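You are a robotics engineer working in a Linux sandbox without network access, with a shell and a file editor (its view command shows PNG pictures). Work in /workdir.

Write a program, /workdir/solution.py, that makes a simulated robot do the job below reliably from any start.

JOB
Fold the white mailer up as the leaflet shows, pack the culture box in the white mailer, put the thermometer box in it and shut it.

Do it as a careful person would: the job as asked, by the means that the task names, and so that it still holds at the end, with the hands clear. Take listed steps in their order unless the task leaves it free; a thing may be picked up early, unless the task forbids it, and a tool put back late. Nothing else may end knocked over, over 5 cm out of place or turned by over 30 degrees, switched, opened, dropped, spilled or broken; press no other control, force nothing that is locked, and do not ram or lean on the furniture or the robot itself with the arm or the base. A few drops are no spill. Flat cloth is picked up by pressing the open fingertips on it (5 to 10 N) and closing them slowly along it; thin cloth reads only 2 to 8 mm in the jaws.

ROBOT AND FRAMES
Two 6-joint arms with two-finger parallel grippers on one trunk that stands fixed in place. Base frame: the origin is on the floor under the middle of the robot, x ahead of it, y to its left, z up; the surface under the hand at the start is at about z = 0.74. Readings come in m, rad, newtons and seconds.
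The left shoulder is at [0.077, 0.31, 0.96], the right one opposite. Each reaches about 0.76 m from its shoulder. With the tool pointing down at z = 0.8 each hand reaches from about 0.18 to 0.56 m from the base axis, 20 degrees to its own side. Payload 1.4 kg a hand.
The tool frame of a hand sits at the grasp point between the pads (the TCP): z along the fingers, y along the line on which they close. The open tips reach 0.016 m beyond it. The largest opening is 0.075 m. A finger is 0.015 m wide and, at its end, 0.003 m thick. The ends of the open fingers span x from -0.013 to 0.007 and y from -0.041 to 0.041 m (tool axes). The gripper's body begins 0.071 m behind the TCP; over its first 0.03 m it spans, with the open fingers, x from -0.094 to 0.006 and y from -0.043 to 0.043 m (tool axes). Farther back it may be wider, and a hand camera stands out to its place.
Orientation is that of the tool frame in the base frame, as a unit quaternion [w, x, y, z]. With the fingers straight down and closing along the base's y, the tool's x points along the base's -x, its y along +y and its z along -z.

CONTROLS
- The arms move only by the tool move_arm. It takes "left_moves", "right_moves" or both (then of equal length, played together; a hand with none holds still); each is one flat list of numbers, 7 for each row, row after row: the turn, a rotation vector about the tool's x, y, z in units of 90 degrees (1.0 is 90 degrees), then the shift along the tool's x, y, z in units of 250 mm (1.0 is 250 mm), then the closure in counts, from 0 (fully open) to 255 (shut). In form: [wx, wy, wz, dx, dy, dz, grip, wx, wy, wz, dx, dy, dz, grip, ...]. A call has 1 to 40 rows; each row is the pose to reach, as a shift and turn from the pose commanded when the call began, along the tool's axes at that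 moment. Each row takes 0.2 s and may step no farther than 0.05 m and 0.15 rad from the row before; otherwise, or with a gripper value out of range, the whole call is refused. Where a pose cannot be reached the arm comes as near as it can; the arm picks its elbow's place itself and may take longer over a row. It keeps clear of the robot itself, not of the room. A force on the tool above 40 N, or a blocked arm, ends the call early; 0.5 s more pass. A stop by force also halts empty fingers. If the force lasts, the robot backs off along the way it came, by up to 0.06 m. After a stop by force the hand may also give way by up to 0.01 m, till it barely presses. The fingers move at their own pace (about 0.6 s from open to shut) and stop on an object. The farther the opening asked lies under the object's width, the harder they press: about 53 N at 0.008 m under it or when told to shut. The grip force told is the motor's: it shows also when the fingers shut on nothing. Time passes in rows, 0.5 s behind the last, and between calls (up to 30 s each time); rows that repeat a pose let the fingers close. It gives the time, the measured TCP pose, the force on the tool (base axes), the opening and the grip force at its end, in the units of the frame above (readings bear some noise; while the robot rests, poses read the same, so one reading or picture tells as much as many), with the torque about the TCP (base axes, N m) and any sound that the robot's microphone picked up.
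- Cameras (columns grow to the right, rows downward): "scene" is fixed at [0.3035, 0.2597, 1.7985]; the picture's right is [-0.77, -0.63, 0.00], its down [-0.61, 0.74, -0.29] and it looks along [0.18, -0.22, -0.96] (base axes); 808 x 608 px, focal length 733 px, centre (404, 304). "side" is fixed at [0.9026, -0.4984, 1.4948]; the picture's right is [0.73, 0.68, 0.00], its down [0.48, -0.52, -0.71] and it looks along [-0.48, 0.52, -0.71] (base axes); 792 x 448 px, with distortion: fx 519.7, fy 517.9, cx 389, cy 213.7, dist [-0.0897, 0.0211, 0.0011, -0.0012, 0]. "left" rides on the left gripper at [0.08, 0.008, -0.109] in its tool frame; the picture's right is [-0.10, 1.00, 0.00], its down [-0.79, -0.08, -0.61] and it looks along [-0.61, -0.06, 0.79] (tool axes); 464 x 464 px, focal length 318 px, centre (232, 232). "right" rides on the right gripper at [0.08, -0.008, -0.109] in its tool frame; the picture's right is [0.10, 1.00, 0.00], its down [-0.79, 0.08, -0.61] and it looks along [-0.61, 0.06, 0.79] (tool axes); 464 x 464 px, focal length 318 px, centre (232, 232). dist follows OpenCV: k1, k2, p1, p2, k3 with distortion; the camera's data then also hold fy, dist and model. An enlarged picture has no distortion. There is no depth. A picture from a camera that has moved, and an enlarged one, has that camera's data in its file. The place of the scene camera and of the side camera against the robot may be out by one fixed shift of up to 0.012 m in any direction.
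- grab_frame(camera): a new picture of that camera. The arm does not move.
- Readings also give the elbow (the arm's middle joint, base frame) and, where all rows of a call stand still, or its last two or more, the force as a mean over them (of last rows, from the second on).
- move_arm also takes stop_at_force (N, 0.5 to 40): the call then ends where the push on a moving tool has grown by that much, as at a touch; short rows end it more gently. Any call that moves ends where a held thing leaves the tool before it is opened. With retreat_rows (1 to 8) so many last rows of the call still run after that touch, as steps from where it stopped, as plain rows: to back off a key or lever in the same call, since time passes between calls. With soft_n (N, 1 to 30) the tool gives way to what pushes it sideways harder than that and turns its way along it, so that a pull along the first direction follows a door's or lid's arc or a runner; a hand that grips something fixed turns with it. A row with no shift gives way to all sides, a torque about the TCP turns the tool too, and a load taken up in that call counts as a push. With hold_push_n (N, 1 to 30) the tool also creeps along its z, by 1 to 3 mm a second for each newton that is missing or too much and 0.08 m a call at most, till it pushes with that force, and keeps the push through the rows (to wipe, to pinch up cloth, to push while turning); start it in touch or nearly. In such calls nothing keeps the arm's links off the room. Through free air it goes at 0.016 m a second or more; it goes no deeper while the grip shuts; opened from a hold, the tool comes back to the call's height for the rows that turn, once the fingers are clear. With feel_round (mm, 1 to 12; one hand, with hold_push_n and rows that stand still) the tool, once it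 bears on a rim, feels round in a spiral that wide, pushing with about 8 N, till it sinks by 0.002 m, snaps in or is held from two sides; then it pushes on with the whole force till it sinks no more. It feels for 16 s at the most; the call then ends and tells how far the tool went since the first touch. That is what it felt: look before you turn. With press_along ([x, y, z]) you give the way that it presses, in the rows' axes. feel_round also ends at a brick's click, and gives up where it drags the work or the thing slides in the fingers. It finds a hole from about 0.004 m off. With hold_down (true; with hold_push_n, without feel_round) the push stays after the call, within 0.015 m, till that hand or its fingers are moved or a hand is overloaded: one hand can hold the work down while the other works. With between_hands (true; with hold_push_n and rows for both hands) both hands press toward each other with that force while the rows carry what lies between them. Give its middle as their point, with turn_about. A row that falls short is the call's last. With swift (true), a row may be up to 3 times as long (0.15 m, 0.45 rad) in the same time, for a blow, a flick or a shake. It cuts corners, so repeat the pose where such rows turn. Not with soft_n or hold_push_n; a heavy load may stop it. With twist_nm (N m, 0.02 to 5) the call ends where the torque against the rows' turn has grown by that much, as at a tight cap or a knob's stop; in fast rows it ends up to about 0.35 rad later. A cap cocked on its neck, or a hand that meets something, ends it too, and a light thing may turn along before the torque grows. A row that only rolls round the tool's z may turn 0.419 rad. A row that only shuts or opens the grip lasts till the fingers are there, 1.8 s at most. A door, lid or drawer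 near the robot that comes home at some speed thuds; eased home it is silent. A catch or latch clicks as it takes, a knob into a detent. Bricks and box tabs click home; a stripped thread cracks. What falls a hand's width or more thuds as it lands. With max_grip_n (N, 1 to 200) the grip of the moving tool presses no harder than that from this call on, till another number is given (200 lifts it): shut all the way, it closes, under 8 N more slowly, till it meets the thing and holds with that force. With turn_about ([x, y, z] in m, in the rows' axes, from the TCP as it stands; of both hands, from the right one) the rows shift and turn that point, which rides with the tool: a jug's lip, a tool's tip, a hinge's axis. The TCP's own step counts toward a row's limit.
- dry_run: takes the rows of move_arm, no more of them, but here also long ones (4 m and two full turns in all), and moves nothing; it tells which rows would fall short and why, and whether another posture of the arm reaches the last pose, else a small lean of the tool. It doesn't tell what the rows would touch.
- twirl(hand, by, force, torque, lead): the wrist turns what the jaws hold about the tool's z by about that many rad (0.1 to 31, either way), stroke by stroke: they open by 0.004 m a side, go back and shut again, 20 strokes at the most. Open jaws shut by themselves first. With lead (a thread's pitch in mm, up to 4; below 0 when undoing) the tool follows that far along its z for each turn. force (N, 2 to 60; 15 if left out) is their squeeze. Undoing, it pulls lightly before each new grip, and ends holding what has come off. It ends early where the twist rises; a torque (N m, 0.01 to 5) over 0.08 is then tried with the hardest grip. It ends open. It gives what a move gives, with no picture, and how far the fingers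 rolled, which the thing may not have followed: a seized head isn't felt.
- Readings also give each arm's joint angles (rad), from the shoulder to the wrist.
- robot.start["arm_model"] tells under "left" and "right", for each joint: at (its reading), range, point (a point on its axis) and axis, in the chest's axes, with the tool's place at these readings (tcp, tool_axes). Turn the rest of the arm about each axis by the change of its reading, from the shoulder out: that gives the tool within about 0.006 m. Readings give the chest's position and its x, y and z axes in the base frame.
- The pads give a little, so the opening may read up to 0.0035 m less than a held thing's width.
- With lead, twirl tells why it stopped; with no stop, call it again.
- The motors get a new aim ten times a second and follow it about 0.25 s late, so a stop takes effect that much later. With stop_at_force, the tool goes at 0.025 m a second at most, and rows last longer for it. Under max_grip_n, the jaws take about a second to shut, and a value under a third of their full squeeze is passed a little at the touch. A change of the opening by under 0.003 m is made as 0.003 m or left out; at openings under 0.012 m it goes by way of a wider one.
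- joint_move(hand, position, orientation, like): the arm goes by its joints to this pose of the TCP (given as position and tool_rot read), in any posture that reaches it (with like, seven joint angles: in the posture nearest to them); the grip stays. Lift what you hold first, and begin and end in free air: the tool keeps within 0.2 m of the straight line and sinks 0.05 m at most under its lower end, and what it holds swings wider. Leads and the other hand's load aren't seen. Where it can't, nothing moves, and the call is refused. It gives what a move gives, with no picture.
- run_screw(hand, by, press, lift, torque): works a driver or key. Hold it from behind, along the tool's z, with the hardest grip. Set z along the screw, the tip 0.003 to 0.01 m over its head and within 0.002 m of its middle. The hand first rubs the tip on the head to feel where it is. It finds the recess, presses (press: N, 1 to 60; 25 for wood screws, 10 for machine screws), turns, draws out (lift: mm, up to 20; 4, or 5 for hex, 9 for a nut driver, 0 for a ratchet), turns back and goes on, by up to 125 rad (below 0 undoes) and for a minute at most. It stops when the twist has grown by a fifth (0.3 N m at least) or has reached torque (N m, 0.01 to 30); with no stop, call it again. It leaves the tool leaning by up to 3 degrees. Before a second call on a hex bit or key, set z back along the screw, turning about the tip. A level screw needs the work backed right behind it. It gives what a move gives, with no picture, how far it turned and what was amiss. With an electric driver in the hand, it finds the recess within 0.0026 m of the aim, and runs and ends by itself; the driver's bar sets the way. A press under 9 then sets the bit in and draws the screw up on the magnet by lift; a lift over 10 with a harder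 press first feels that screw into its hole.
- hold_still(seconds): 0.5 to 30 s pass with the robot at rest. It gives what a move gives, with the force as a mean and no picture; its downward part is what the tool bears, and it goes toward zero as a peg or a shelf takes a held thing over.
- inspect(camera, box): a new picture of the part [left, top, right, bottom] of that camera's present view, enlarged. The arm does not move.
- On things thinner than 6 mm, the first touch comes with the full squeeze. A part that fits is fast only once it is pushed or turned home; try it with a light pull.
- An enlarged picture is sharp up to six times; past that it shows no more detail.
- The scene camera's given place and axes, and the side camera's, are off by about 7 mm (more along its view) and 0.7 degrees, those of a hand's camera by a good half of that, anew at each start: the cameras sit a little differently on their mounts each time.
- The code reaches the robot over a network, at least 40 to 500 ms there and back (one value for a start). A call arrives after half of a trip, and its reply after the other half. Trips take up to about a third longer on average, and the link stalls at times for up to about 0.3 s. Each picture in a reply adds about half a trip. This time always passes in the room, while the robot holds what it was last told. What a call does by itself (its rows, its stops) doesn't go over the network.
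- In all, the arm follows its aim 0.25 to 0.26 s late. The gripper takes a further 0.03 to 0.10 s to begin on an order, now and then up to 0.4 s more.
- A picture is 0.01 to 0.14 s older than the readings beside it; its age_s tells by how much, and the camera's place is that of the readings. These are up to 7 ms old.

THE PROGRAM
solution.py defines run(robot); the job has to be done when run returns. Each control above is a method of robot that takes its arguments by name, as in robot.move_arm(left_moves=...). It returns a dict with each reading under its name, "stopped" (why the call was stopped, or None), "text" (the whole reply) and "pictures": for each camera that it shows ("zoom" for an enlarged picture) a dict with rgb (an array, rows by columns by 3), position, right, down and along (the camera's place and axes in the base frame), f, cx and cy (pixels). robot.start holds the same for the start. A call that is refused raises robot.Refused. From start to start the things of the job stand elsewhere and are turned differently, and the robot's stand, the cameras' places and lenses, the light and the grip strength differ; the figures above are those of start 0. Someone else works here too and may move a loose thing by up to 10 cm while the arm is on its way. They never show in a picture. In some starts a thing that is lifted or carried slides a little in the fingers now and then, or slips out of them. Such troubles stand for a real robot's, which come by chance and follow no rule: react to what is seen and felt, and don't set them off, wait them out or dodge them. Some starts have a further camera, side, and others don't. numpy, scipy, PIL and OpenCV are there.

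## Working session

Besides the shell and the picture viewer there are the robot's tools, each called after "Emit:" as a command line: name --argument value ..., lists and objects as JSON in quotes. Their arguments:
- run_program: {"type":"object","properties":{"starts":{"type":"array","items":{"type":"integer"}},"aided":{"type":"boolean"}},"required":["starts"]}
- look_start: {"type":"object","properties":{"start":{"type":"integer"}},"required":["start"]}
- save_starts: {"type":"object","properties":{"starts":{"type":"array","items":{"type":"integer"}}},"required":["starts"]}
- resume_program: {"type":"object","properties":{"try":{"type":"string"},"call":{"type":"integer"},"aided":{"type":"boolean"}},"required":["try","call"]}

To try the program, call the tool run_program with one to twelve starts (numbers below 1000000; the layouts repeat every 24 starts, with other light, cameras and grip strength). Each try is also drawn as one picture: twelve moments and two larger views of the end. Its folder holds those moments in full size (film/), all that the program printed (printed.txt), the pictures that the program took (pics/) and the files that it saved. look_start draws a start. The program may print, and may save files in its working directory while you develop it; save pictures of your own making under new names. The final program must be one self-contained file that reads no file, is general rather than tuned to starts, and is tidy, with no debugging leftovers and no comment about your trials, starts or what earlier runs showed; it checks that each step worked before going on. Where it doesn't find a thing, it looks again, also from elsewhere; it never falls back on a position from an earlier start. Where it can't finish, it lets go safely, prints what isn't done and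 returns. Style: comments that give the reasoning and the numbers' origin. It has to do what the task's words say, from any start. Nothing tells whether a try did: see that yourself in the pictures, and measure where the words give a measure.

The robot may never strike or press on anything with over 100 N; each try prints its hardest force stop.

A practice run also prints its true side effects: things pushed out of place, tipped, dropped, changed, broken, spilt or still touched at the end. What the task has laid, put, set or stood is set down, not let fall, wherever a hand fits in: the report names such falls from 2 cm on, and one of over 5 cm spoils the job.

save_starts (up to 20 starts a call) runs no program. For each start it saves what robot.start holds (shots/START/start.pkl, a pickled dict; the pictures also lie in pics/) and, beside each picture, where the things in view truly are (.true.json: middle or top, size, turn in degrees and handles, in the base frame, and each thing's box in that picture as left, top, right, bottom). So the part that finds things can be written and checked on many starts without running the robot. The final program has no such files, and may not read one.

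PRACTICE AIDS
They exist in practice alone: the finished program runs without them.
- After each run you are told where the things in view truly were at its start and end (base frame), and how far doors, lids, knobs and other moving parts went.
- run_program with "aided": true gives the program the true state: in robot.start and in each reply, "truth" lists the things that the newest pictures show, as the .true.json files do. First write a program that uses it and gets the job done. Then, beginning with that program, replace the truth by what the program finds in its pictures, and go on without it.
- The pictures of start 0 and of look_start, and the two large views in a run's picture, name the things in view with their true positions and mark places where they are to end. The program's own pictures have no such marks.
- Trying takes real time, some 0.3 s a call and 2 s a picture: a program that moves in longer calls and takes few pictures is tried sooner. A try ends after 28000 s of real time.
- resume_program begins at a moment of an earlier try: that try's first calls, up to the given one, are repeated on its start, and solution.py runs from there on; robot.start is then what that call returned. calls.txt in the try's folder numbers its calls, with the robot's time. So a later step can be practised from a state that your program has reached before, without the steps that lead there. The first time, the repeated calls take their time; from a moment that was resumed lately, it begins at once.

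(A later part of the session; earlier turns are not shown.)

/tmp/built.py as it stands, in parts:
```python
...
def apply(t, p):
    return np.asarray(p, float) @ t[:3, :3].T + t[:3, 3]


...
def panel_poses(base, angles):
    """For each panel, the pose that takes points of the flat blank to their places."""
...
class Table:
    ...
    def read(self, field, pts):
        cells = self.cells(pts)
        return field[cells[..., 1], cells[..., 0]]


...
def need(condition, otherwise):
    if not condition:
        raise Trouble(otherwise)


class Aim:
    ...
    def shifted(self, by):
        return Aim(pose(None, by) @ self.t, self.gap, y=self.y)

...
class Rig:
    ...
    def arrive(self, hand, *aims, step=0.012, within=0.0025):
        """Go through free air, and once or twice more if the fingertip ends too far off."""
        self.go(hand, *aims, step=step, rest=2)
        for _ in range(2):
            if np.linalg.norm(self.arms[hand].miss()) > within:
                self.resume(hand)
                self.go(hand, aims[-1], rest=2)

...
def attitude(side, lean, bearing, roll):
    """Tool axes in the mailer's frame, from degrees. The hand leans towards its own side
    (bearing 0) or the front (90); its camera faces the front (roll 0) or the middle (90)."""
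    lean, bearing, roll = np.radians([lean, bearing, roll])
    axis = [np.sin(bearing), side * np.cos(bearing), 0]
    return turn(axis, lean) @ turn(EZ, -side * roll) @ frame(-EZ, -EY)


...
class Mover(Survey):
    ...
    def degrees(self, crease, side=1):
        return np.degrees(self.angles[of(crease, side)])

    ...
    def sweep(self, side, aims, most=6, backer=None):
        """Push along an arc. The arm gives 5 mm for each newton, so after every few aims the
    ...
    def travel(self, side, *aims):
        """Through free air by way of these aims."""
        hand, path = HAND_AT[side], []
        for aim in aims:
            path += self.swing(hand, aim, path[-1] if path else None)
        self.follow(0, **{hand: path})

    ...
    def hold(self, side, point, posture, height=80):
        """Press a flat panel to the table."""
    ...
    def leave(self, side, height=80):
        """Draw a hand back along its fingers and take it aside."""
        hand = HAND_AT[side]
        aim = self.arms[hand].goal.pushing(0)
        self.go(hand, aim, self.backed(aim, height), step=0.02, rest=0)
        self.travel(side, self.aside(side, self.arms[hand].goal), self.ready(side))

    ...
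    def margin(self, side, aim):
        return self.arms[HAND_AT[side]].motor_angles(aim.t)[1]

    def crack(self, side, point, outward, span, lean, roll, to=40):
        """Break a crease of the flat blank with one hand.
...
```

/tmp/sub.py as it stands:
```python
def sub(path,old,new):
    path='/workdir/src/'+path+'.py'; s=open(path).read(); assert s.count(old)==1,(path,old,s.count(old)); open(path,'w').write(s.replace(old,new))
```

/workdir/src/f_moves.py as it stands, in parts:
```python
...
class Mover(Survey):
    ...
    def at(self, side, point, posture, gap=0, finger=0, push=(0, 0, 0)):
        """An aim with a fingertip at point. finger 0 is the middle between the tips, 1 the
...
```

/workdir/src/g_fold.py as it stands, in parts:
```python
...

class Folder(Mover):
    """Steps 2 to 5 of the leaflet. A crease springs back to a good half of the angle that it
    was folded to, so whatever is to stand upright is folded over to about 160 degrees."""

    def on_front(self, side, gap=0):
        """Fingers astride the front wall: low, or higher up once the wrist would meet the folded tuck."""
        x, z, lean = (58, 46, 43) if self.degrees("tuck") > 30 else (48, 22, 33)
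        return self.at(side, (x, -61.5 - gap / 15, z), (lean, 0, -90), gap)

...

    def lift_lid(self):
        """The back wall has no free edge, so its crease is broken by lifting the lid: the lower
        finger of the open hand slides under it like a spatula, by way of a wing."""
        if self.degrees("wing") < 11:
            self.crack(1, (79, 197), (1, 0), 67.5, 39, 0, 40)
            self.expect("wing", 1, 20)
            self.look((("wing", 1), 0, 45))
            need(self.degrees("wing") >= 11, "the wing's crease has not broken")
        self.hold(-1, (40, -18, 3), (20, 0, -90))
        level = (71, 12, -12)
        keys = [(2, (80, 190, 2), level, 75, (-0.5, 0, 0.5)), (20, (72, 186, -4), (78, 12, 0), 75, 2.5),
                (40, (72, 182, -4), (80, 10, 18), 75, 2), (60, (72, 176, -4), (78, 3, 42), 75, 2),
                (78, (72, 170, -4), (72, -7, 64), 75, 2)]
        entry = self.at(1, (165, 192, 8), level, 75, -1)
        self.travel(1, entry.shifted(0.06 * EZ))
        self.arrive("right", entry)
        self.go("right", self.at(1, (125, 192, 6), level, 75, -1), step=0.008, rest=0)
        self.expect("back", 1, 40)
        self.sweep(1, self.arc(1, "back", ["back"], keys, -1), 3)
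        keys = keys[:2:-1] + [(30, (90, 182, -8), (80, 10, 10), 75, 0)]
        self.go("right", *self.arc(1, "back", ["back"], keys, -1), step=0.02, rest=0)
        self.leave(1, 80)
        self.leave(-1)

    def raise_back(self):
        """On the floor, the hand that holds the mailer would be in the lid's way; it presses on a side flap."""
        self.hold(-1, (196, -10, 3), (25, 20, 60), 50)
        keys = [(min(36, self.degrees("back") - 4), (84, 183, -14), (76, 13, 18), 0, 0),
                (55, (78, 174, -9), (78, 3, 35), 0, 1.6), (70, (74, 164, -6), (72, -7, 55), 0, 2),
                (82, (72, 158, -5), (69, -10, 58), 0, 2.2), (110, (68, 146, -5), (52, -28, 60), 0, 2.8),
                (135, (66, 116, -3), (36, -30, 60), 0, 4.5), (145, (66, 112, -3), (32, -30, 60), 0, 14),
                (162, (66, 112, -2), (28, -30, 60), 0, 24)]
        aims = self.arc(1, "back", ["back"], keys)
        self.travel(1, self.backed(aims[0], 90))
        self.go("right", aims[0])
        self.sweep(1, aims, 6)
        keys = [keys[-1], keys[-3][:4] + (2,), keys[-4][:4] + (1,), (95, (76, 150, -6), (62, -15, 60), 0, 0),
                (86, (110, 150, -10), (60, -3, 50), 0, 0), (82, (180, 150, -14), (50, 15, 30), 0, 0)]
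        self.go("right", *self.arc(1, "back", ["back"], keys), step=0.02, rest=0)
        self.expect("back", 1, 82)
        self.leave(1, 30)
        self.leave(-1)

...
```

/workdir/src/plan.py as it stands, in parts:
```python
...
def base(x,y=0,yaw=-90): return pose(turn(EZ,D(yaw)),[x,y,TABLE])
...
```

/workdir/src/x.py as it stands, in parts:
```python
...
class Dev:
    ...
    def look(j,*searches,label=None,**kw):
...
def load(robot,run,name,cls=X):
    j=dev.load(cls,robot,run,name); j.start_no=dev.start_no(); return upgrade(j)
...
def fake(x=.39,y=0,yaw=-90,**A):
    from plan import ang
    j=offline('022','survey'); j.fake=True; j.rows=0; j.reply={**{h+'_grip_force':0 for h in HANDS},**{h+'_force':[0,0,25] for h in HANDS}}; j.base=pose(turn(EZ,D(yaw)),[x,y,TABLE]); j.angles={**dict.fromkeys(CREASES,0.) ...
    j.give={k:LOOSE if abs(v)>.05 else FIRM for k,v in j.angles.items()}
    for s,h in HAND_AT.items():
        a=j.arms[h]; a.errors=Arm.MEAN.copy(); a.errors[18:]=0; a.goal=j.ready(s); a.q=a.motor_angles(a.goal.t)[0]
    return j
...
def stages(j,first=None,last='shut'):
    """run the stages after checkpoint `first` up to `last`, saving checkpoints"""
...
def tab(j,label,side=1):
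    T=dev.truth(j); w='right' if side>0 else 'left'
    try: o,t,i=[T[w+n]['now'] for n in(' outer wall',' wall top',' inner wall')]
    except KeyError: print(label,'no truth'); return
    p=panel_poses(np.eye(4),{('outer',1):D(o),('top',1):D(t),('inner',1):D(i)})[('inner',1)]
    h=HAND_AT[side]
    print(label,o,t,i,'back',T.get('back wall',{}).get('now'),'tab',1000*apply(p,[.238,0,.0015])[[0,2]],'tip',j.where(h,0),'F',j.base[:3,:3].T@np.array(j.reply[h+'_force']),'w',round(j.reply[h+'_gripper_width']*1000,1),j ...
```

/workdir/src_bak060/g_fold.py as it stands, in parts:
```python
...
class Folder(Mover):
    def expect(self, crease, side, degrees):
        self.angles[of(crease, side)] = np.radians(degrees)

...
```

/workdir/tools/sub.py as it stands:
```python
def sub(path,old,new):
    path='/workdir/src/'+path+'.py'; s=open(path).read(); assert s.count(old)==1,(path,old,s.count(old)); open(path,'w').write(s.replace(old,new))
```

Emit:
resume_program --try "078_start4" --call 184 --aided true

```text
start 4: the program ran to its end; ended at 527 s after 75 calls; force stops 0; side effects: none; picture: runs/083_start4/film.png
truly, at the start (base frame, m): white mailer middle [0.393, -0.146, 0.741], turned -117.0 degrees; culture box middle [0.284, 0.206, 0.749], turned 45.0 degrees; white mailer inside top [0.397, -0.148, 0.743], turned -117.0 degrees; thermometer box middle [0.409, -0.464, 0.749], turned 26.0 degrees; white mailer right inner wall middle [0.299, -0.327, 0.741], turned to 0.0 degrees (shut 90.0, open 0.0); white mailer right wall top middle [0.315, -0.297, 0.741], turned to 0.0 degrees (shut 90.0, open 0.0); white mailer right back ear middle [0.416, -0.301, 0.741], turned to 0.0 degrees (shut 90.0, open 0.0); white mailer right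 outer wall middle [0.331, -0.266, 0.741], turned to 0.0 degrees (shut 90.0, open 0.0); white mailer left front ear middle [0.371, 0.009, 0.741], turned to -0.0 degrees (shut 90.0, open 0.0); white mailer right lid wing middle [0.505, -0.334, 0.741], turned to 0.0 degrees (shut 90.0, open 0.0); white mailer front wall middle [0.311, -0.103, 0.741], turned to 0.0 degrees (shut 90.0, open 0.0); white mailer right front ear middle [0.253, -0.217, 0.741], turned to -0.0 degrees (shut 90.0, open 0.0); white mailer left outer wall middle [0.456, -0.026, 0.741], turned to 0.0 degrees (shut 90.0, open 0.0); white mailer back wall middle [0.476, -0.189, 0.741], turned to -0.0 degrees (shut 90.0, open 0.0); white mailer left wall top middle [0.472, 0.005, 0.741], turned to 0.0 degrees (shut 90.0, open 0.0); white mailer left inner wall middle [0.487, 0.035, 0.741], turned to 0.0 degrees (shut 90.0, open 0.0)
truly, at the end (base frame, m): white mailer middle [0.375, 0.004, 0.741], turned -83.0 degrees; culture box middle [0.353, 0.421, 0.749], turned 0.0 degrees; white mailer inside top [0.379, 0.004, 0.743], turned -83.0 degrees; thermometer box middle [0.49, -0.497, 0.749], turned 28.0 degrees; white mailer right lid wing middle [0.45, -0.102, 0.866], turned to 19.0 degrees (shut 90.0, open 0.0); white mailer left lid wing middle [0.43, 0.127, 0.865], turned to 0.0 degrees (shut 90.0, open 0.0); white mailer left inner wall middle [0.351, 0.206, 0.741], turned to 0.3 degrees (shut 90.0, open 0.0); white mailer right inner wall middle [0.399, -0.199, 0.742], turned to 0.0 degrees (shut 90.0, open 0.0); white mailer right front ear middle [0.31, -0.126, 0.771], turned to -37.8 degrees (shut 90.0, open 0.0); white mailer left front ear middle [0.281, 0.115, 0.771], turned to -37.8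 degrees (shut 90.0, open 0.0); white mailer left wall top middle [0.355, 0.172, 0.742], turned to -0.3 degrees (shut 90.0, open 0.0); white mailer right wall top middle [0.395, -0.165, 0.742], turned to -0.0 degrees (shut 90.0, open 0.0); white mailer right outer wall middle [0.391, -0.13, 0.742], turned to 0.0 degrees (shut 90.0, open 0.0); white mailer left outer wall middle [0.359, 0.138, 0.742], turned to 0.0 degrees (shut 90.0, open 0.0); white mailer right back ear middle [0.461, -0.113, 0.771], turned to -16.3 degrees (shut 90.0, open 0.0); white mailer left back ear middle [0.432, 0.137, 0.771], turned to -17.8 degrees (shut 90.0, open 0.0)
truly, parts that move: white mailer right inner wall turns from 90 (shut) to 0 (open) degrees: 0 at the start, 0 to 0 on the way, 0 at the end; white mailer right wall top turns from 90 (shut) to 0 (open) degrees: 0 at the start, -0.1 to 0 on the way, -0 at the end; white mailer right back ear turns from 90 (shut) to 0 (open) degrees: 0 at the start, -37.3 to 0.3 on the way, -16.3 at the end; white mailer right outer wall turns from 90 (shut) to 0 (open) degrees: 0 at the start, 0 to 0.2 on the way, 0 at the end; white mailer left front ear turns from 90 (shut) to 0 (open) degrees: -0 at the start, -37.9 to -0 on the way, -37.8 at the end; white mailer right lid wing turns from 90 (shut) to 0 (open) degrees: 0 at the start, 0 to 45.6 on the way, 19 at the end; white mailer front wall turns from 90 (shut) to 0 (open) degrees: 0 at the start, 0 to 89.7 on the way, 86.6 at the end; white mailer right front ear turns from 90 (shut) to 0 (open) degrees: -0 at the start, -37.9 to -0 on the way, -37.8 at the end
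  6.5]
    bw=48.5 l=6.8 fw=87.0 rbe=0.3 rlw=22.9 @0.374,0.006,-83 push [-2.8 -0.7  2.9] miss [ 4.   3.8 -3.1] F [-3.5  0.1  3.3]
    bw=63.5 l=6.8 fw=87.0 rbe=0.3 rlw=20.5 @0.374,0.006,-83 push [-2.7 -0.9  2.9] miss [ 1.6  2.1 -3.9] F [-5.1 -0.3  0.7]
    bw=77.3 l=6.8 fw=87.0 rbe=0.3 rlw=20.5 @0.374,0.006,-83 push [-2.4 -1.1  3.4] miss [ 6.1 -0.2 -1.3] F [-4.5 -0.1 -1.4]
    bw=81.1 l=6.5 fw=87.0 rbe=0.3 rlw=20.5 @0.374,0.006,-83 push [-2.8 -0.8  2.6] miss [ 7.1 -0.5 -5.3] F [-5.5 -2.   1. ]
    bw=81.1 l=6.5 fw=87.0 rbe=0.3 rlw=20.5 @0.374,0.006,-83 push [-2.8 -0.5  2.9] miss [ 7.1 -0.5 -5.3] F [-5.  -2.3  0.7]
look 3 | 0.96 moved -5,9,5.6 back=36
checkpoint lifted call 232 t 474.3
    bw=39.2 l=0.3 fw=? rbe=0.3 rlw=21.0 @0.375,0.004,-83 push [ 0.  -0.   0.5] miss [ 1.8  1.9 -0.6] F [-0.9  1.4  1.6]
    bw=53.7 l=0.5 fw=? rbe=0.3 rlw=19.9 @0.375,0.004,-83 push [-0.2 -0.2  1.7] miss [0.6 1.4 0.7] F [ 1.5  0.  -2.3]
    bw=68.1 l=1.6 fw=? rbe=0.3 rlw=19.9 @0.375,0.004,-83 push [-0.3 -0.3  2. ] miss [ 3.6  2.  -0.9] F [ 0.2 -0.1 -3.5]
    bw=82.3 l=2.8 fw=? rbe=0.3 rlw=19.9 @0.375,0.004,-83 push [-1.1 -0.5  2. ] miss [-3.  -1.2  1.6] F [-1.5  0.7  7.8]
!! reach -0.02 ('right', 3) of 4 call 243
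    bw=95.5 l=2.8 fw=? rbe=0.3 rlw=19.9 @0.375,0.004,-83 push [-0.5 -0.3  2.2] miss [ 1.7 -2.3  0.5] F [-0.6  2.   6.4]
!! reach -0.03 ('right', 3) of 4 call 244
    bw=109.5 l=2.8 fw=? rbe=0.3 rlw=19.9 @0.375,0.004,-83 push [-0.7 -0.1  2.5] miss [-0.6  1.8  2.5] F [0.1 2.3 5.7]
    bw=123.6 l=2.8 fw=87.0 rbe=0.3 rlw=19.9 @0.375,0.004,-83 push [-0.7 -0.5  2.9] miss [-3.   5.5  2.9] F [-0.   1.4  5.5]
    bw=134.9 l=1.9 fw=87.0 rbe=-0.6 rlw=19.9 @0.375,0.004,-83 push [-0.4 -1.2  3.2] miss [-2.2  9.9  0.7] F [-0.7 -0.2  5.7]
    bw=140.4 l=1.9 fw=87.0 rbe=-6.0 rlw=19.9 @0.375,0.004,-83 push [-0.5 -2.6 12.7] miss [-1.7 12.8 -1.9] F [-1.  -2.1 14.2]
    bw=145.2 l=1.9 fw=87.0 rbe=-16.7 rlw=19.9 @0.375,0.004,-83 push [-0.8 -4.4 20. ] miss [-1.2 12.1 -7.2] F [-1.3 -3.9 21.4]
    bw=148.1 l=1.9 fw=87.0 rbe=-24.9 rlw=19.9 @0.375,0.004,-83 push [-1.4 -5.8 21.5] miss [-1.6 12.9 -4.4] F [-1.3 -5.7 22.4]
    bw=150.5 l=1.7 fw=87.0 rbe=-32.4 rlw=19.8 @0.375,0.004,-83 push [-1.4 -5.6 25.4] miss [-1.3 12.5 -7.2] F [-1.5 -6.1 26.6]
    bw=151.3 l=0.5 fw=86.7 rbe=-37.3 rlw=19.1 @0.375,0.004,-83 push [-1.5 -5.4 26.2] miss [-1.  12.6 -6.3] F [-0.6 -6.1 27.9]
!! reach -0.0 ('right', 9) of 22 call 252
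look 4 | 0.96 moved 2,1,-0.1 back=86 beR=-16 beL=-18
checkpoint walls call 259 t 526.3
```

```bash
cd /workdir && head -14 runs/083_start4/printed.txt | cut -c1-200
```

```text
holding l [-47.  -60.8  22.8] miss [1.  0.7 0.8] F [-1.3 -1.8  0.7] w 2.3 54.8
look 1 | 0.95 moved -0,5,1.0 
rolled r [ 88.4 196.6  -1.3] miss [ 9.4 -0.4 -4.3] F [ 2.  -2.5 24.7] w 50.2 9.9
look 2 | 0.95 moved 0,1,-0.0 wR=18
    bw=3.6 l=1.5 fw=87.0 rbe=0.3 rlw=31.3 @0.372,0.004,-84 push [-0.3 -0.   1.2] miss [15.2  9.  -0.5] F [-1.9 -4.8  4. ]
    bw=12.0 l=4.8 fw=87.0 rbe=0.3 rlw=31.3 @0.372,0.005,-84 push [-2.2  0.   1.9] miss [10.1  5.4 -7.9] F [-3.4 -3.9  6.3]
    bw=13.3 l=5.7 fw=87.0 rbe=0.3 rlw=31.3 @0.373,0.005,-84 push [-3.  -0.2  2.6] miss [ 9.3  5.8 -5.1] F [-4.5 -4.1  5. ]
    bw=28.1 l=6.8 fw=87.0 rbe=0.3 rlw=31.3 @0.374,0.005,-83 push [-3.  -0.4  2.5] miss [ 7.1  6.9 -8. ] F [-5.  -2.9  6.5]
    bw=48.5 l=6.8 fw=87.0 rbe=0.3 rlw=22.9 @0.374,0.006,-83 push [-2.8 -0.7  2.9] miss [ 4.   3.8 -3.1] F [-3.5  0.1  3.3]
    bw=63.5 l=6.8 fw=87.0 rbe=0.3 rlw=20.5 @0.374,0.006,-83 push [-2.7 -0.9  2.9] miss [ 1.6  2.1 -3.9] F [-5.1 -0.3  0.7]
    bw=77.3 l=6.8 fw=87.0 rbe=0.3 rlw=20.5 @0.374,0.006,-83 push [-2.4 -1.1  3.4] miss [ 6.1 -0.2 -1.3] F [-4.5 -0.1 -1.4]
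    bw=81.1 l=6.5 fw=87.0 rbe=0.3 rlw=20.5 @0.374,0.006,-83 push [-2.8 -0.8  2.6] miss [ 7.1 -0.5 -5.3] F [-5.5 -2.   1. ]
    bw=81.1 l=6.5 fw=87.0 rbe=0.3 rlw=20.5 @0.374,0.006,-83 push [-2.8 -0.5  2.9] miss [ 7.1 -0.5 -5.3] F [-5.  -2.3  0.7]
look 3 | 0.96 moved -5,9,5.6 back=36
```

```bash
cd /workdir && python - <<'E'
import sys; sys.path.insert(0,'/workdir/tools')
from sub import sub
sub('g_fold','''        keys = [(2, (80, 190, 2), level, 75, (-0.5, 0, 0.5)), (20, (72, 186, -4), (78, 12, 0), 75, 2.5),
                (40, (72, 182, -4), (80, 10, 18), 75, 2), (60, (72, 176, -4), (78, 3, 42), 75, 2),
                (78, (72, 170, -4), (72, -7, 64), 75, 2)]''','''        # The fingertip stops at the wing's root: farther out the wing gives way, farther in the tip snags.
        keys = [(1, (97, 188, 3.5), level, 75, (-0.5, 0, 0.5)), (20, (96, 186, 1), (78, 12, 0), 75, (-0.8, 0, 3)),
                (40, (96, 184, 0), (80, 10, 18), 75, 2.2), (60, (96, 180, 0), (78, 3, 42), 75, 2),
                (76, (96, 176, 0), (72, -7, 62), 75, 2)]''')
sub('g_fold','[(30, (90, 182, -8), (80, 10, 10), 75, 0)]','[(30, (105, 184, -6), (80, 10, 10), 75, 0)]')
sub('g_fold','''(135, (66, 116, -3), (36, -30, 60), 0, 4.5), (145, (66, 112, -3), (32, -30, 60), 0, 14),
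                (162, (66, 112, -2), (28, -30, 60), 0, 24)]''','''(135, (66, 121, -3), (36, -30, 60), 0, 4.5), (145, (66, 120, -3), (32, -30, 60), 0, 16),
                (160, (66, 120, -2), (28, -30, 60), 0, 24)]''')
sub('g_fold','''        self.sweep(1, aims, 6)
''','''        self.sweep(1, aims, 5)
        # Held for a while, a crease sets a few degrees more.
        self.go("right", self.arms["right"].goal, rest=15)
''')
sub('g_fold','10, 50, 90, 130, 161), (152','10, 50, 90, 130, 166 + 3 * way), (152')
E
cat > solution.py <<'E'
import sys; sys.path.insert(0,'/workdir/src')
from x import *
class Y(X):
    def latch_side(j,side):
        tab(j,'over',side); super().latch_side(side); print('clicks',j.clicks)
def run(robot):
    j=load(robot,'078','front',Y); stages(j,'laid','sides')
E
```

```text
(no output)
```

Emit:
resume_program --try "078_start4" --call 184 --aided true

```text
start 4: the program ran to its end; ended at 687 s after 172 calls; force stops 0; side effects: none; picture: runs/084_start4/film.png
truly, at the start (base frame, m): white mailer middle [0.393, -0.146, 0.741], turned -117.0 degrees; culture box middle [0.284, 0.206, 0.749], turned 45.0 degrees; white mailer inside top [0.397, -0.148, 0.743], turned -117.0 degrees; thermometer box middle [0.409, -0.464, 0.749], turned 26.0 degrees; white mailer right inner wall middle [0.299, -0.327, 0.741], turned to 0.0 degrees (shut 90.0, open 0.0); white mailer right wall top middle [0.315, -0.297, 0.741], turned to 0.0 degrees (shut 90.0, open 0.0); white mailer right back ear middle [0.416, -0.301, 0.741], turned to 0.0 degrees (shut 90.0, open 0.0); white mailer right outer wall middle [0.331, -0.266, 0.741], turned to 0.0 degrees (shut 90.0, open 0.0); white mailer left front ear middle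 [0.371, 0.009, 0.741], turned to -0.0 degrees (shut 90.0, open 0.0); white mailer right lid wing middle [0.505, -0.334, 0.741], turned to 0.0 degrees (shut 90.0, open 0.0); white mailer front wall middle [0.311, -0.103, 0.741], turned to 0.0 degrees (shut 90.0, open 0.0); white mailer right front ear middle [0.253, -0.217, 0.741], turned to -0.0 degrees (shut 90.0, open 0.0); white mailer left outer wall middle [0.456, -0.026, 0.741], turned to 0.0 degrees (shut 90.0, open 0.0); white mailer back wall middle [0.476, -0.189, 0.741], turned to -0.0 degrees (shut 90.0, open 0.0); white mailer left wall top middle [0.472, 0.005, 0.741], turned to 0.0 degrees (shut 90.0, open 0.0); white mailer left inner wall middle [0.487, 0.035, 0.741], turned to 0.0 degrees (shut 90.0, open 0.0)
truly, at the end (base frame, m): white mailer middle [0.354, -0.008, 0.757], turned -86.0 degrees; culture box middle [0.353, 0.421, 0.749], turned 0.0 degrees; white mailer inside top [0.358, -0.008, 0.757], turned -86.0 degrees; thermometer box middle [0.49, -0.497, 0.749], turned 28.0 degrees; white mailer right front ear middle [0.29, -0.136, 0.803], turned to -34.2 degrees (shut 90.0, open 0.0); white mailer right inner wall middle [0.368, -0.212, 0.757], turned to 0.1 degrees (shut 90.0, open 0.0); white mailer left inner wall middle [0.34, 0.195, 0.757], turned to 0.0 degrees (shut 90.0, open 0.0); white mailer left front ear middle [0.274, 0.109, 0.803], turned to -32.7 degrees (shut 90.0, open 0.0); white mailer right wall top middle [0.366, -0.178, 0.757], turned to 0.0 degrees (shut 90.0, open 0.0); white mailer left wall top middle [0.342, 0.161, 0.757], turned to 0.0 degrees (shut 90.0, open 0.0); white mailer right outer wall middle [0.364, -0.143, 0.757], turned to 0.0 degrees (shut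 90.0, open 0.0); white mailer left outer wall middle [0.345, 0.126, 0.757], turned to 0.2 degrees (shut 90.0, open 0.0); white mailer right back ear middle [0.453, -0.129, 0.743], turned to 0.3 degrees (shut 90.0, open 0.0); white mailer left back ear middle [0.435, 0.125, 0.743], turned to 0.1 degrees (shut 90.0, open 0.0); white mailer front wall middle [0.297, -0.012, 0.803], turned to 80.8 degrees (shut 90.0, open 0.0); white mailer right lid wing middle [0.545, -0.104, 0.759], turned to 43.2 degrees (shut 90.0, open 0.0)
truly, parts that move: white mailer right inner wall turns from 90 (shut) to 0 (open) degrees: 0 at the start, 0 to 0.1 on the way, 0.1 at the end; white mailer right wall top turns from 90 (shut) to 0 (open) degrees: 0 at the start, -0.1 to 0 on the way, 0 at the end; white mailer right back ear turns from 90 (shut) to 0 (open) degrees: 0 at the start, 0 to 0.3 on the way, 0.3 at the end; white mailer right outer wall turns from 90 (shut) to 0 (open) degrees: 0 at the start, 0 to 0.1 on the way, 0 at the end; white mailer left front ear turns from 90 (shut) to 0 (open) degrees: -0 at the start, -37.9 to -0 on the way, -32.7 at the end; white mailer right lid wing turns from 90 (shut) to 0 (open) degrees: 0 at the start, 0 to 94.5 on the way, 43.2 at the end; white mailer front wall turns from 90 (shut) to 0 (open) degrees: 0 at the start, 0 to 90 on the way, 80.8 at the end; white mailer right front ear turns from 90 (shut) to 0 (open) degrees: -0 at the start, -38.1 to -0 on the way, -34.2 at the end
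holding l [-46.3 -61.3  23.9] miss [1.7 0.2 1.9] F [-1.1 -3.   0.5] w 2.3 54.6
look 1 | 0.95 moved -0,4,0.3 
rolled r [ 86.7 195.6  -2.1] miss [ 7.7 -1.4 -5.1] F [ 1.4 -2.7 25.4] w 50.2 10.9
look 2 | 0.95 moved 1,0,0.1 wR=17
look 3 | 0.52 moved -3,14,1.9 front=85 feR=-28(-38!) wR=44 feL=-30(-38!)
While putting the mailer back: the left hand has missed the front wall
look 4 | 0.79 moved 65,29,13.8 front=94(80!) back=9(20!) feR=-40 feL=-29(-33!)
holding r [ 48.  -62.4  20.6] miss [ 0.  -0.9 -1.4] F [ 0.6  2.2 -1. ] w 2.3 54.9
look 5 | 0.59 moved 8,-9,2.5 front=91(81!) back=-1 feR=-40(-34!) feL=-31
look 6 | 0.58 moved -1,7,0.3 front=84(81!) back=3 feR=-25(-34!) wR=48(54!) feL=-24(-33!)
look 7 | 0.57 moved 0,4,0.4 front=85(81!) feR=-26(-34!) wR=50(54!) feL=-25(-33!)
look 8 | 0.66 moved 1,-6,0.7 front=86(81!) back=-2 feR=-28(-34!) wR=41 feL=-25(-33!)
STOPPED in raising the front and back walls : lifting the lid did not come right in 4 tries ['fold_walls:93', 'fold:85', 'step:55', 'need:138']
```

```bash
cd /workdir && cat src/a_base.py | sed -n 1,75p; grep -n "def slid" -A6 src/c_see.py; grep -n "def find_mailer" -A32 src/*.py | cut -d- -f3- ; cat src/k_push.py
```

```text
import copy
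import re

import cv2
import numpy as np
from scipy.optimize import least_squares
from scipy.spatial.transform import Rotation

HANDS = ("left", "right")
SIDE = {"left": 1.0, "right": -1.0}
OTHER = {"left": "right", "right": "left"}
EX, EY, EZ = np.eye(3)
TABLE = 0.74


def unit(v):
    v = np.asarray(v, float)
    return v / np.linalg.norm(v)


def turn(axis, angle):
    """Rotation matrix about a unit axis."""
    x, y, z = axis
    k = np.array([[0, -z, y], [z, 0, -x], [-y, x, 0]], float)
    return np.eye(3) + np.sin(angle) * k + (1 - np.cos(angle)) * (k @ k)


def rotmat(v):
    a = np.linalg.norm(v)
    return turn(np.asarray(v) / a, a) if a > 1e-12 else np.eye(3)


def rotvec(r):
    return Rotation.from_matrix(r).as_rotvec()


def pose(r=None, p=None):
    t = np.eye(4)
    if r is not None:
        t[:3, :3] = r
    if p is not None:
        t[:3, 3] = p
    return t


def inv(t):
    return pose(t[:3, :3].T, -t[:3, :3].T @ t[:3, 3])


def apply(t, p):
    return np.asarray(p, float) @ t[:3, :3].T + t[:3, 3]


def twist(v):
    """Pose from six numbers: a rotation vector and a shift."""
    return pose(rotmat(v[:3]), v[3:6])


def about(point, axis, angle):
    r = turn(axis, angle)
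    return pose(r, np.asarray(point, float) - r @ point)


def frame(z, x):
    """Tool axes with the fingers along z and the camera's side towards x."""
    z = unit(z)
    x = unit(np.asarray(x, float) - z * np.dot(x, z))
    return np.stack([x, np.cross(z, x), z], 1)


def blend(a, b, s):
    r = a[:3, :3] @ rotmat(s * rotvec(a[:3, :3].T @ b[:3, :3]))
    return pose(r, a[:3, 3] + s * (b[:3, 3] - a[:3, 3]))


167:def slid(base, v):
168-    """A pose on the table, turned by v[0] and shifted by v[1:3] in its own axes."""
169-    return base @ pose(turn(EZ, v[0]), [v[1], v[2], 0])
170-
171-
172-def top_view(cell):
173-    """A grid of points on the plane of the table, rows along y and columns along x."""
src/c_see.py:178:def find_mailer(pic, base, angles, most):
    """Rough pose of the mailer, anywhere and turned from base by most degrees at most:
    its outline is matched to the white patches of a top view."""
    cell, half = 0.005, 68
    grid = top_view(cell)
    uv = pic.project(grid)
    known = pic.usable(uv)
    blue = sample(cv2.blur(pic.blue, (3, 3)), uv)
    level = cv2.threshold(blue[known].astype(np.uint8), 0, 255, cv2.THRESH_OTSU)[0]
    white = np.where(known, np.where(blue > level, 1, -1), 0).astype(np.float32)
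    best = (-np.inf,)
    for yaw in np.radians(np.arange(-most, most, 3)):
        turned = slid(base, [yaw, 0, 0])
        shape = np.zeros((2 * half + 1, 2 * half + 1), np.uint8)
        for corners in panel_corners(turned, angles):
            seen = pic.on_plane(pic.project(corners), TABLE) - base[:3, 3]
            cv2.fillPoly(shape, [np.round(16 * (seen[:, :2] / cell + half)).astype(np.int32)], 1, shift=4)
        inner_band = shape - cv2.erode(shape, np.ones((7, 7), np.uint8))
        outer_band = cv2.dilate(shape, np.ones((7, 7), np.uint8)) - shape
        template = (0.2 * shape + inner_band - outer_band.astype(float)).astype(np.float32)
        match = cv2.matchTemplate(white, template / np.abs(template).sum(), cv2.TM_CCORR)
        _, score, _, (i, j) = cv2.minMaxLoc(match)
        if score > best[0]:
            best = (score, pose(turned[:3, :3], grid[j + half, i + half]))
    return best[1]


def board_colour(pic, base):
    """How a camera shows the white of the flat blank."""
    uv = pic.project(apply(base, RIM - 0.008 * RIM_OUT))
    x, y = np.round(uv[pic.usable(uv)]).astype(int).T
    return np.median(pic.rgb[y, x], 0)

from j_pack import *


# With the floor's middle here, the front folds clear the trunk and the far ones are within reach.
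BEST_X = 0.385


def squared(x):
    """The mailer's pose straight before the robot."""
    return pose(turn(EZ, -np.pi / 2), on_table(x))


class Arranger(Packer):
    """Lays the work out: the blank square before the robot with its lid away from it, the boxes beside it."""

    def __init__(self, robot):
        super().__init__(robot)
        self.table = self.goal = None

    def map_table(self):
        views = [(self.scene_picture(), self.white["scene"])]
        for hand, name in zip(HANDS, SIZES):
            views.append((self.overview(hand), self.white[hand]))
            if not self.spot(name, views[-1][0], hand):
                self.find_box(name, hand)
            self.park(*HANDS)
        self.table = Table(views, panel_corners(self.base, {}) + [corners_of(*box) for box in self.boxes.items()])
        # While the lid lies flat, the leaflet may keep the blank short of its best place.
        self.goal = max([0.345] + [x for x in BEST_X - np.arange(0, 0.04, 0.005)
                                   if self.table.read(self.table.room, on_table(x - 1j * SPARSE_RIM)).min() > 0.017])

    def laid_out(self, slack=1.0):
        return in_place(flat(self.base[:3, 3]), flat(self.base[:3, 0]), self.goal, slack)

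    def pushes(self, boxes):
        """Pushes that keep clear of the leaflet and of these boxes."""
        room = self.table.distances(1 - self.table.drawn([corners_of(name, self.boxes[name]) for name in boxes]))
        return plan_pushes(self.table, np.minimum(room, self.table.room), flat(self.base[:3, 3]), flat(self.base[:3, 0]), self.goal)

    def swept(self):
        """Points that the blank's rim passes on the shortest way to its place."""
        pts = [self.goal - 1j * SPARSE_RIM]
        for _, k, j, place, heading in [] if self.laid_out() else self.pushes([]):
            pts.append((place + heading * (PUSH_PLACE[k, :j + 1, None] + PUSH_HEADING[k, :j + 1, None] * SPARSE_RIM)).ravel())
        return np.concatenate(pts)

    def suits(self, name, t, swept, spare):
        """Whether a box at t would be out of the way, and could be packed from there, with spare (m) left over."""
        hand = self.hand_for(name)
        rim = flat(apply(t, box_corners(np.linspace(-0.5, 0.5, 5), (-0.5, 0.5), (0,)) * SIZES[name]))
        end = self.beside(name, SIDE_OF[hand], 0, squared(BEST_X))
        # While they fold, the hands come down to the boxes' height 0.28 m to the side, and 0.36 m at the side flaps.
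        clear = not len(swept) or (np.abs(rim[:, None] - swept).min() > 0.04 + spare and np.all(
            np.abs(rim.imag) - spare > np.where(np.abs(rim.real - BEST_X) < 0.065 + spare, 0.37, 0.295)))
        return (clear and self.table.read(self.table.inset, on_table(rim)).min() > 0.014 + spare
                and self.best_grip(name, hand, t, end, PACKING_GRIPS[name])[0] > 0.07 + 6 * spare)

    def better_place(self, name, swept):
        """The nearest place that suits a box; None if it lies at one, or if there is none."""
        hand, box = self.hand_for(name), self.boxes[name]
        if self.suits(name, box, swept, 0):
            return None
        # The camera is to face the robot there, more or less.
        spots = [pose(turn(EZ, np.pi + SIDE[hand] * yaw), [x, y * SIDE[hand], box[2, 3]])
                 for x in np.arange(0.26, 0.53, 0.02) for y in np.arange(0.34, 0.52, 0.02) for yaw in (-0.5, 0, 0.5, 1)]
        spots.sort(key=lambda t: apart(t, box)[0] - 0.5 * abs(t[1, 3]))
        return next((t for spare in (0.013, 0.005) for t in spots if self.suits(name, t, swept, spare)), None)

    def push_blank(self):
        """Plan the pushes anew and make the first of them."""
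        plan = self.pushes(self.boxes)
        need(plan, "there is no room to push the blank")
        hand, k, j, place, heading = plan[0]
        arm = self.arms[hand]
        aims = self.poking(hand, on_table(place + heading * np.r_[PUSH_START[k], PUSH_TIP[k, :j + 1]]))
        self.follow(0, **{hand: self.flight(hand, aims[0].shifted(0.05 * EZ))})
        self.arrive(hand, aims[0].shifted(0.008 * EZ), step=0.016)
        # The edge is 3 mm high, so the tip slides on the table, with 3 N; its drag is made up for as it shows.
        self.go(hand, aims[0], aims[0].pushing(-3 * EZ), step=0.003)
        path, drag = through(aims[0], aims[1:], 0.01), 2.5
        steps = [(b, unit(b.tip() - a.tip())) for a, b in zip([aims[0]] + path, path)]

        def slide(part):
            self.follow(**{hand: [aim.pushing(drag * way - 3 * EZ) for aim, way in part]})
            return np.clip(drag + 0.5 * arm.shortfall() @ part[-1][1], 0, 5)

        for i in range(0, len(steps), 6):
            drag = slide(steps[i:i + 6])
        for _ in range(2):
            if arm.miss() @ steps[-1][1] > 0.004:
                drag = slide(steps[-1:])
        self.resume(hand)
        self.go(hand, arm.goal.shifted(0.05 * EZ - 0.008 * steps[-1][1]), step=0.02, rest=0)
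        self.park(hand)
        self.expected = (place + heading * PUSH_PLACE[k, j], heading * PUSH_HEADING[k, j], len(plan), hand, k, TRAVELS[j])

    def drag_mailer(self):
        """Once the front wall is up, it is the handle by which the mailer is brought back to its place."""
        side = 1 if self.base[1, 3] < 0 else -1
        self.hold_front(side, 0)
        start, aims = self.base, []
        for s in np.linspace(0, 1, 9):
            self.base = blend(start, squared(self.goal), s)
            aims.append(self.on_front(side))
        self.go(HAND_AT[side], *aims, step=0.008, rest=2)
        self.leave_front(side)
```

```bash
cd /workdir && python - <<'E'
import sys; sys.path.insert(0,'/workdir/tools')
s=open('src/g_fold.py').read()
a=s.index('    def lift_lid'); b=s.index('    def raise_back')
s=s[:a]+'''    def on_wing(self, back, wing, gap, push=0, out=0):
        """The right hand astride the right wing, its lower fingertip under the wing's root or out mm farther out."""
        angles = {**self.angles, "back": np.radians(back), ("wing", 1): np.radians(wing)}
        poses = panel_poses(np.eye(4), angles)
        lid, flap = poses["lid"][:3, :3], poses["wing", 1]
        aim = self.at(1, 1000 * apply(flap, [0.106, 0.19, 0]) + out * lid[:, 0], flap[:3, :3] @ attitude(1, 90, YAW, -YAW),
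                      gap, -1, push * lid[:, 2])
        aim.angles, aim.axes = angles, self.base[:3, :3] @ lid
        return aim

    def lift_lid(self):
        """The back wall has no free edge, so its crease is broken by lifting the lid, and that by a wing."""
        if self.degrees("wing") < 11:
            self.crack(1, (79, 197), (1, 0), 67.5, 39, 0, 40)
            self.expect("wing", 1, 20)
            self.look((("wing", 1), 0, 45))
            need(self.degrees("wing") >= 11, "the wing's crease has not broken")
        self.hold(-1, (40, -18, 3), (20, 0, -90))
        # With the wing under 35 degrees, the hand's body would lie on the table.
        rest, wing = max(0, self.degrees("back")), max(35, self.degrees("wing"))
        entry = self.on_wing(rest, 35, 50 + wing - 35, out=60).shifted(-0.002 * EZ)
        self.travel(1, entry.shifted(0.06 * EZ))
        self.arrive("right", entry)
        self.go("right", self.on_wing(rest, wing, 40), step=0.008, rest=0)
        self.go("right", self.on_wing(rest, wing, 0), step=0.004, rest=2)
        need(0.0005 < self.arms["right"].opening < 0.012 or self.fake, "the right hand has missed the wing")
        self.expect("back", 1, 38)
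        # The crease gives at about 20 degrees and 3 N; beyond 80 degrees the lid would meet the left hand.
        path = [(a, np.interp(a, (rest, rest + 40), (wing, END))) for a in np.linspace(rest, 78, int((78 - rest) / 7) + 1)]
        self.sweep(1, [self.on_wing(a, w, 0, np.interp(a, (0, 15, 25, 40), (0.3, 3, 3, 2))) for a, w in path], 3)
        self.go("right", *[self.on_wing(a, END, 0) for a in (66, 54, 42)], step=0.02, rest=0)
        self.go("right", self.on_wing(38, END, 24))
        self.leave(1, 70)
        self.leave(-1)

'''+s[b:]
s=s.replace('class Folder(Mover):','YAW, END = 10, 15\n\n\nclass Folder(Mover):')
open('src/g_fold.py','w').write(s)
E
cat > /tmp/w1.py <<'E'
import sys; sys.path.insert(0,'/workdir/src')
from plan import *
import g_fold
for yaw in (-10,0,10,20,30):
  for end in (0,15,30):
    g_fold.YAW=yaw; out=[]
    for x,a in ((.36,0),(.385,0),(.41,0),(.385,6),(.385,-6)):
        j=fake(x,0,-90+a); out.append(min((j.margin(1,j.on_wing(b,np.interp(b,(0,40),(35,end)),0)),b) for b in range(0,79,6)))
    print(yaw,end,' '.join(f'{m:.2f}@{b}' for m,b in out))
E
python /tmp/w1.py
```

```text
-10 0 -0.44@0 -0.69@0 -0.95@0 -1.03@0 -0.34@0
-10 15 -0.44@0 -0.69@0 -0.95@0 -1.03@0 -0.34@0
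-10 30 -0.44@0 -0.69@0 -0.95@0 -1.03@0 -0.34@0
0 0 -0.01@42 -0.17@0 -0.42@0 -1.27@72 0.06@42
0 15 0.08@0 -0.17@0 -0.42@0 -0.51@0 0.19@0
0 30 0.08@0 -0.17@0 -0.42@0 -0.51@0 0.15@78
10 0 -1.19@78 -1.10@78 -1.01@78 -2.04@72 -0.91@78
10 15 -0.52@78 -0.43@78 -0.35@78 -0.45@78 -0.46@78
10 30 -0.39@78 -0.30@78 -0.21@78 -0.23@78 -0.38@78
20 0 -1.33@78 -1.24@78 -1.14@78 -1.28@78 -1.19@78
20 15 -0.99@78 -0.89@78 -0.80@78 -0.91@78 -0.91@78
20 30 -0.84@78 -0.74@78 -0.64@78 -0.69@78 -0.81@78
30 0 -1.39@78 -1.30@78 -1.20@78 -1.29@78 -1.30@78
30 15 -1.22@78 -1.13@78 -1.03@78 -1.11@78 -1.15@78
30 30 -1.12@78 -1.02@78 -0.92@78 -0.97@78 -1.07@78
```

```bash
cd /workdir && cat > /tmp/w1.py <<'E'
import sys; sys.path.insert(0,'/workdir/src')
from plan import *
import g_fold
J=[fake(x,0,-90+a) for x,a in ((.36,0),(.41,0),(.385,6),(.385,-6))]
for b,w in ((0,35),(20,28),(40,20),(60,20),(78,20)):
    out=[]
    for yaw in (-30,-20,-10,0,10,20,30):
        g_fold.YAW=yaw; out.append(min(j.margin(1,j.on_wing(b,w,0)) for j in J))
    print(b,' '.join(f'{m:.2f}' for m in out))
E
python /tmp/w1.py
```

```text
0 -1.78 -1.46 -1.03 -0.51 0.06 0.64 0.81
20 -1.28 -0.92 -0.44 0.14 0.48 0.58 0.32
40 -0.75 -0.40 0.10 0.29 0.33 0.04 -0.33
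60 0.13 0.45 0.34 0.29 0.05 -0.45 -0.80
78 0.59 0.45 0.33 0.19 -0.45 -0.92 -1.17
```

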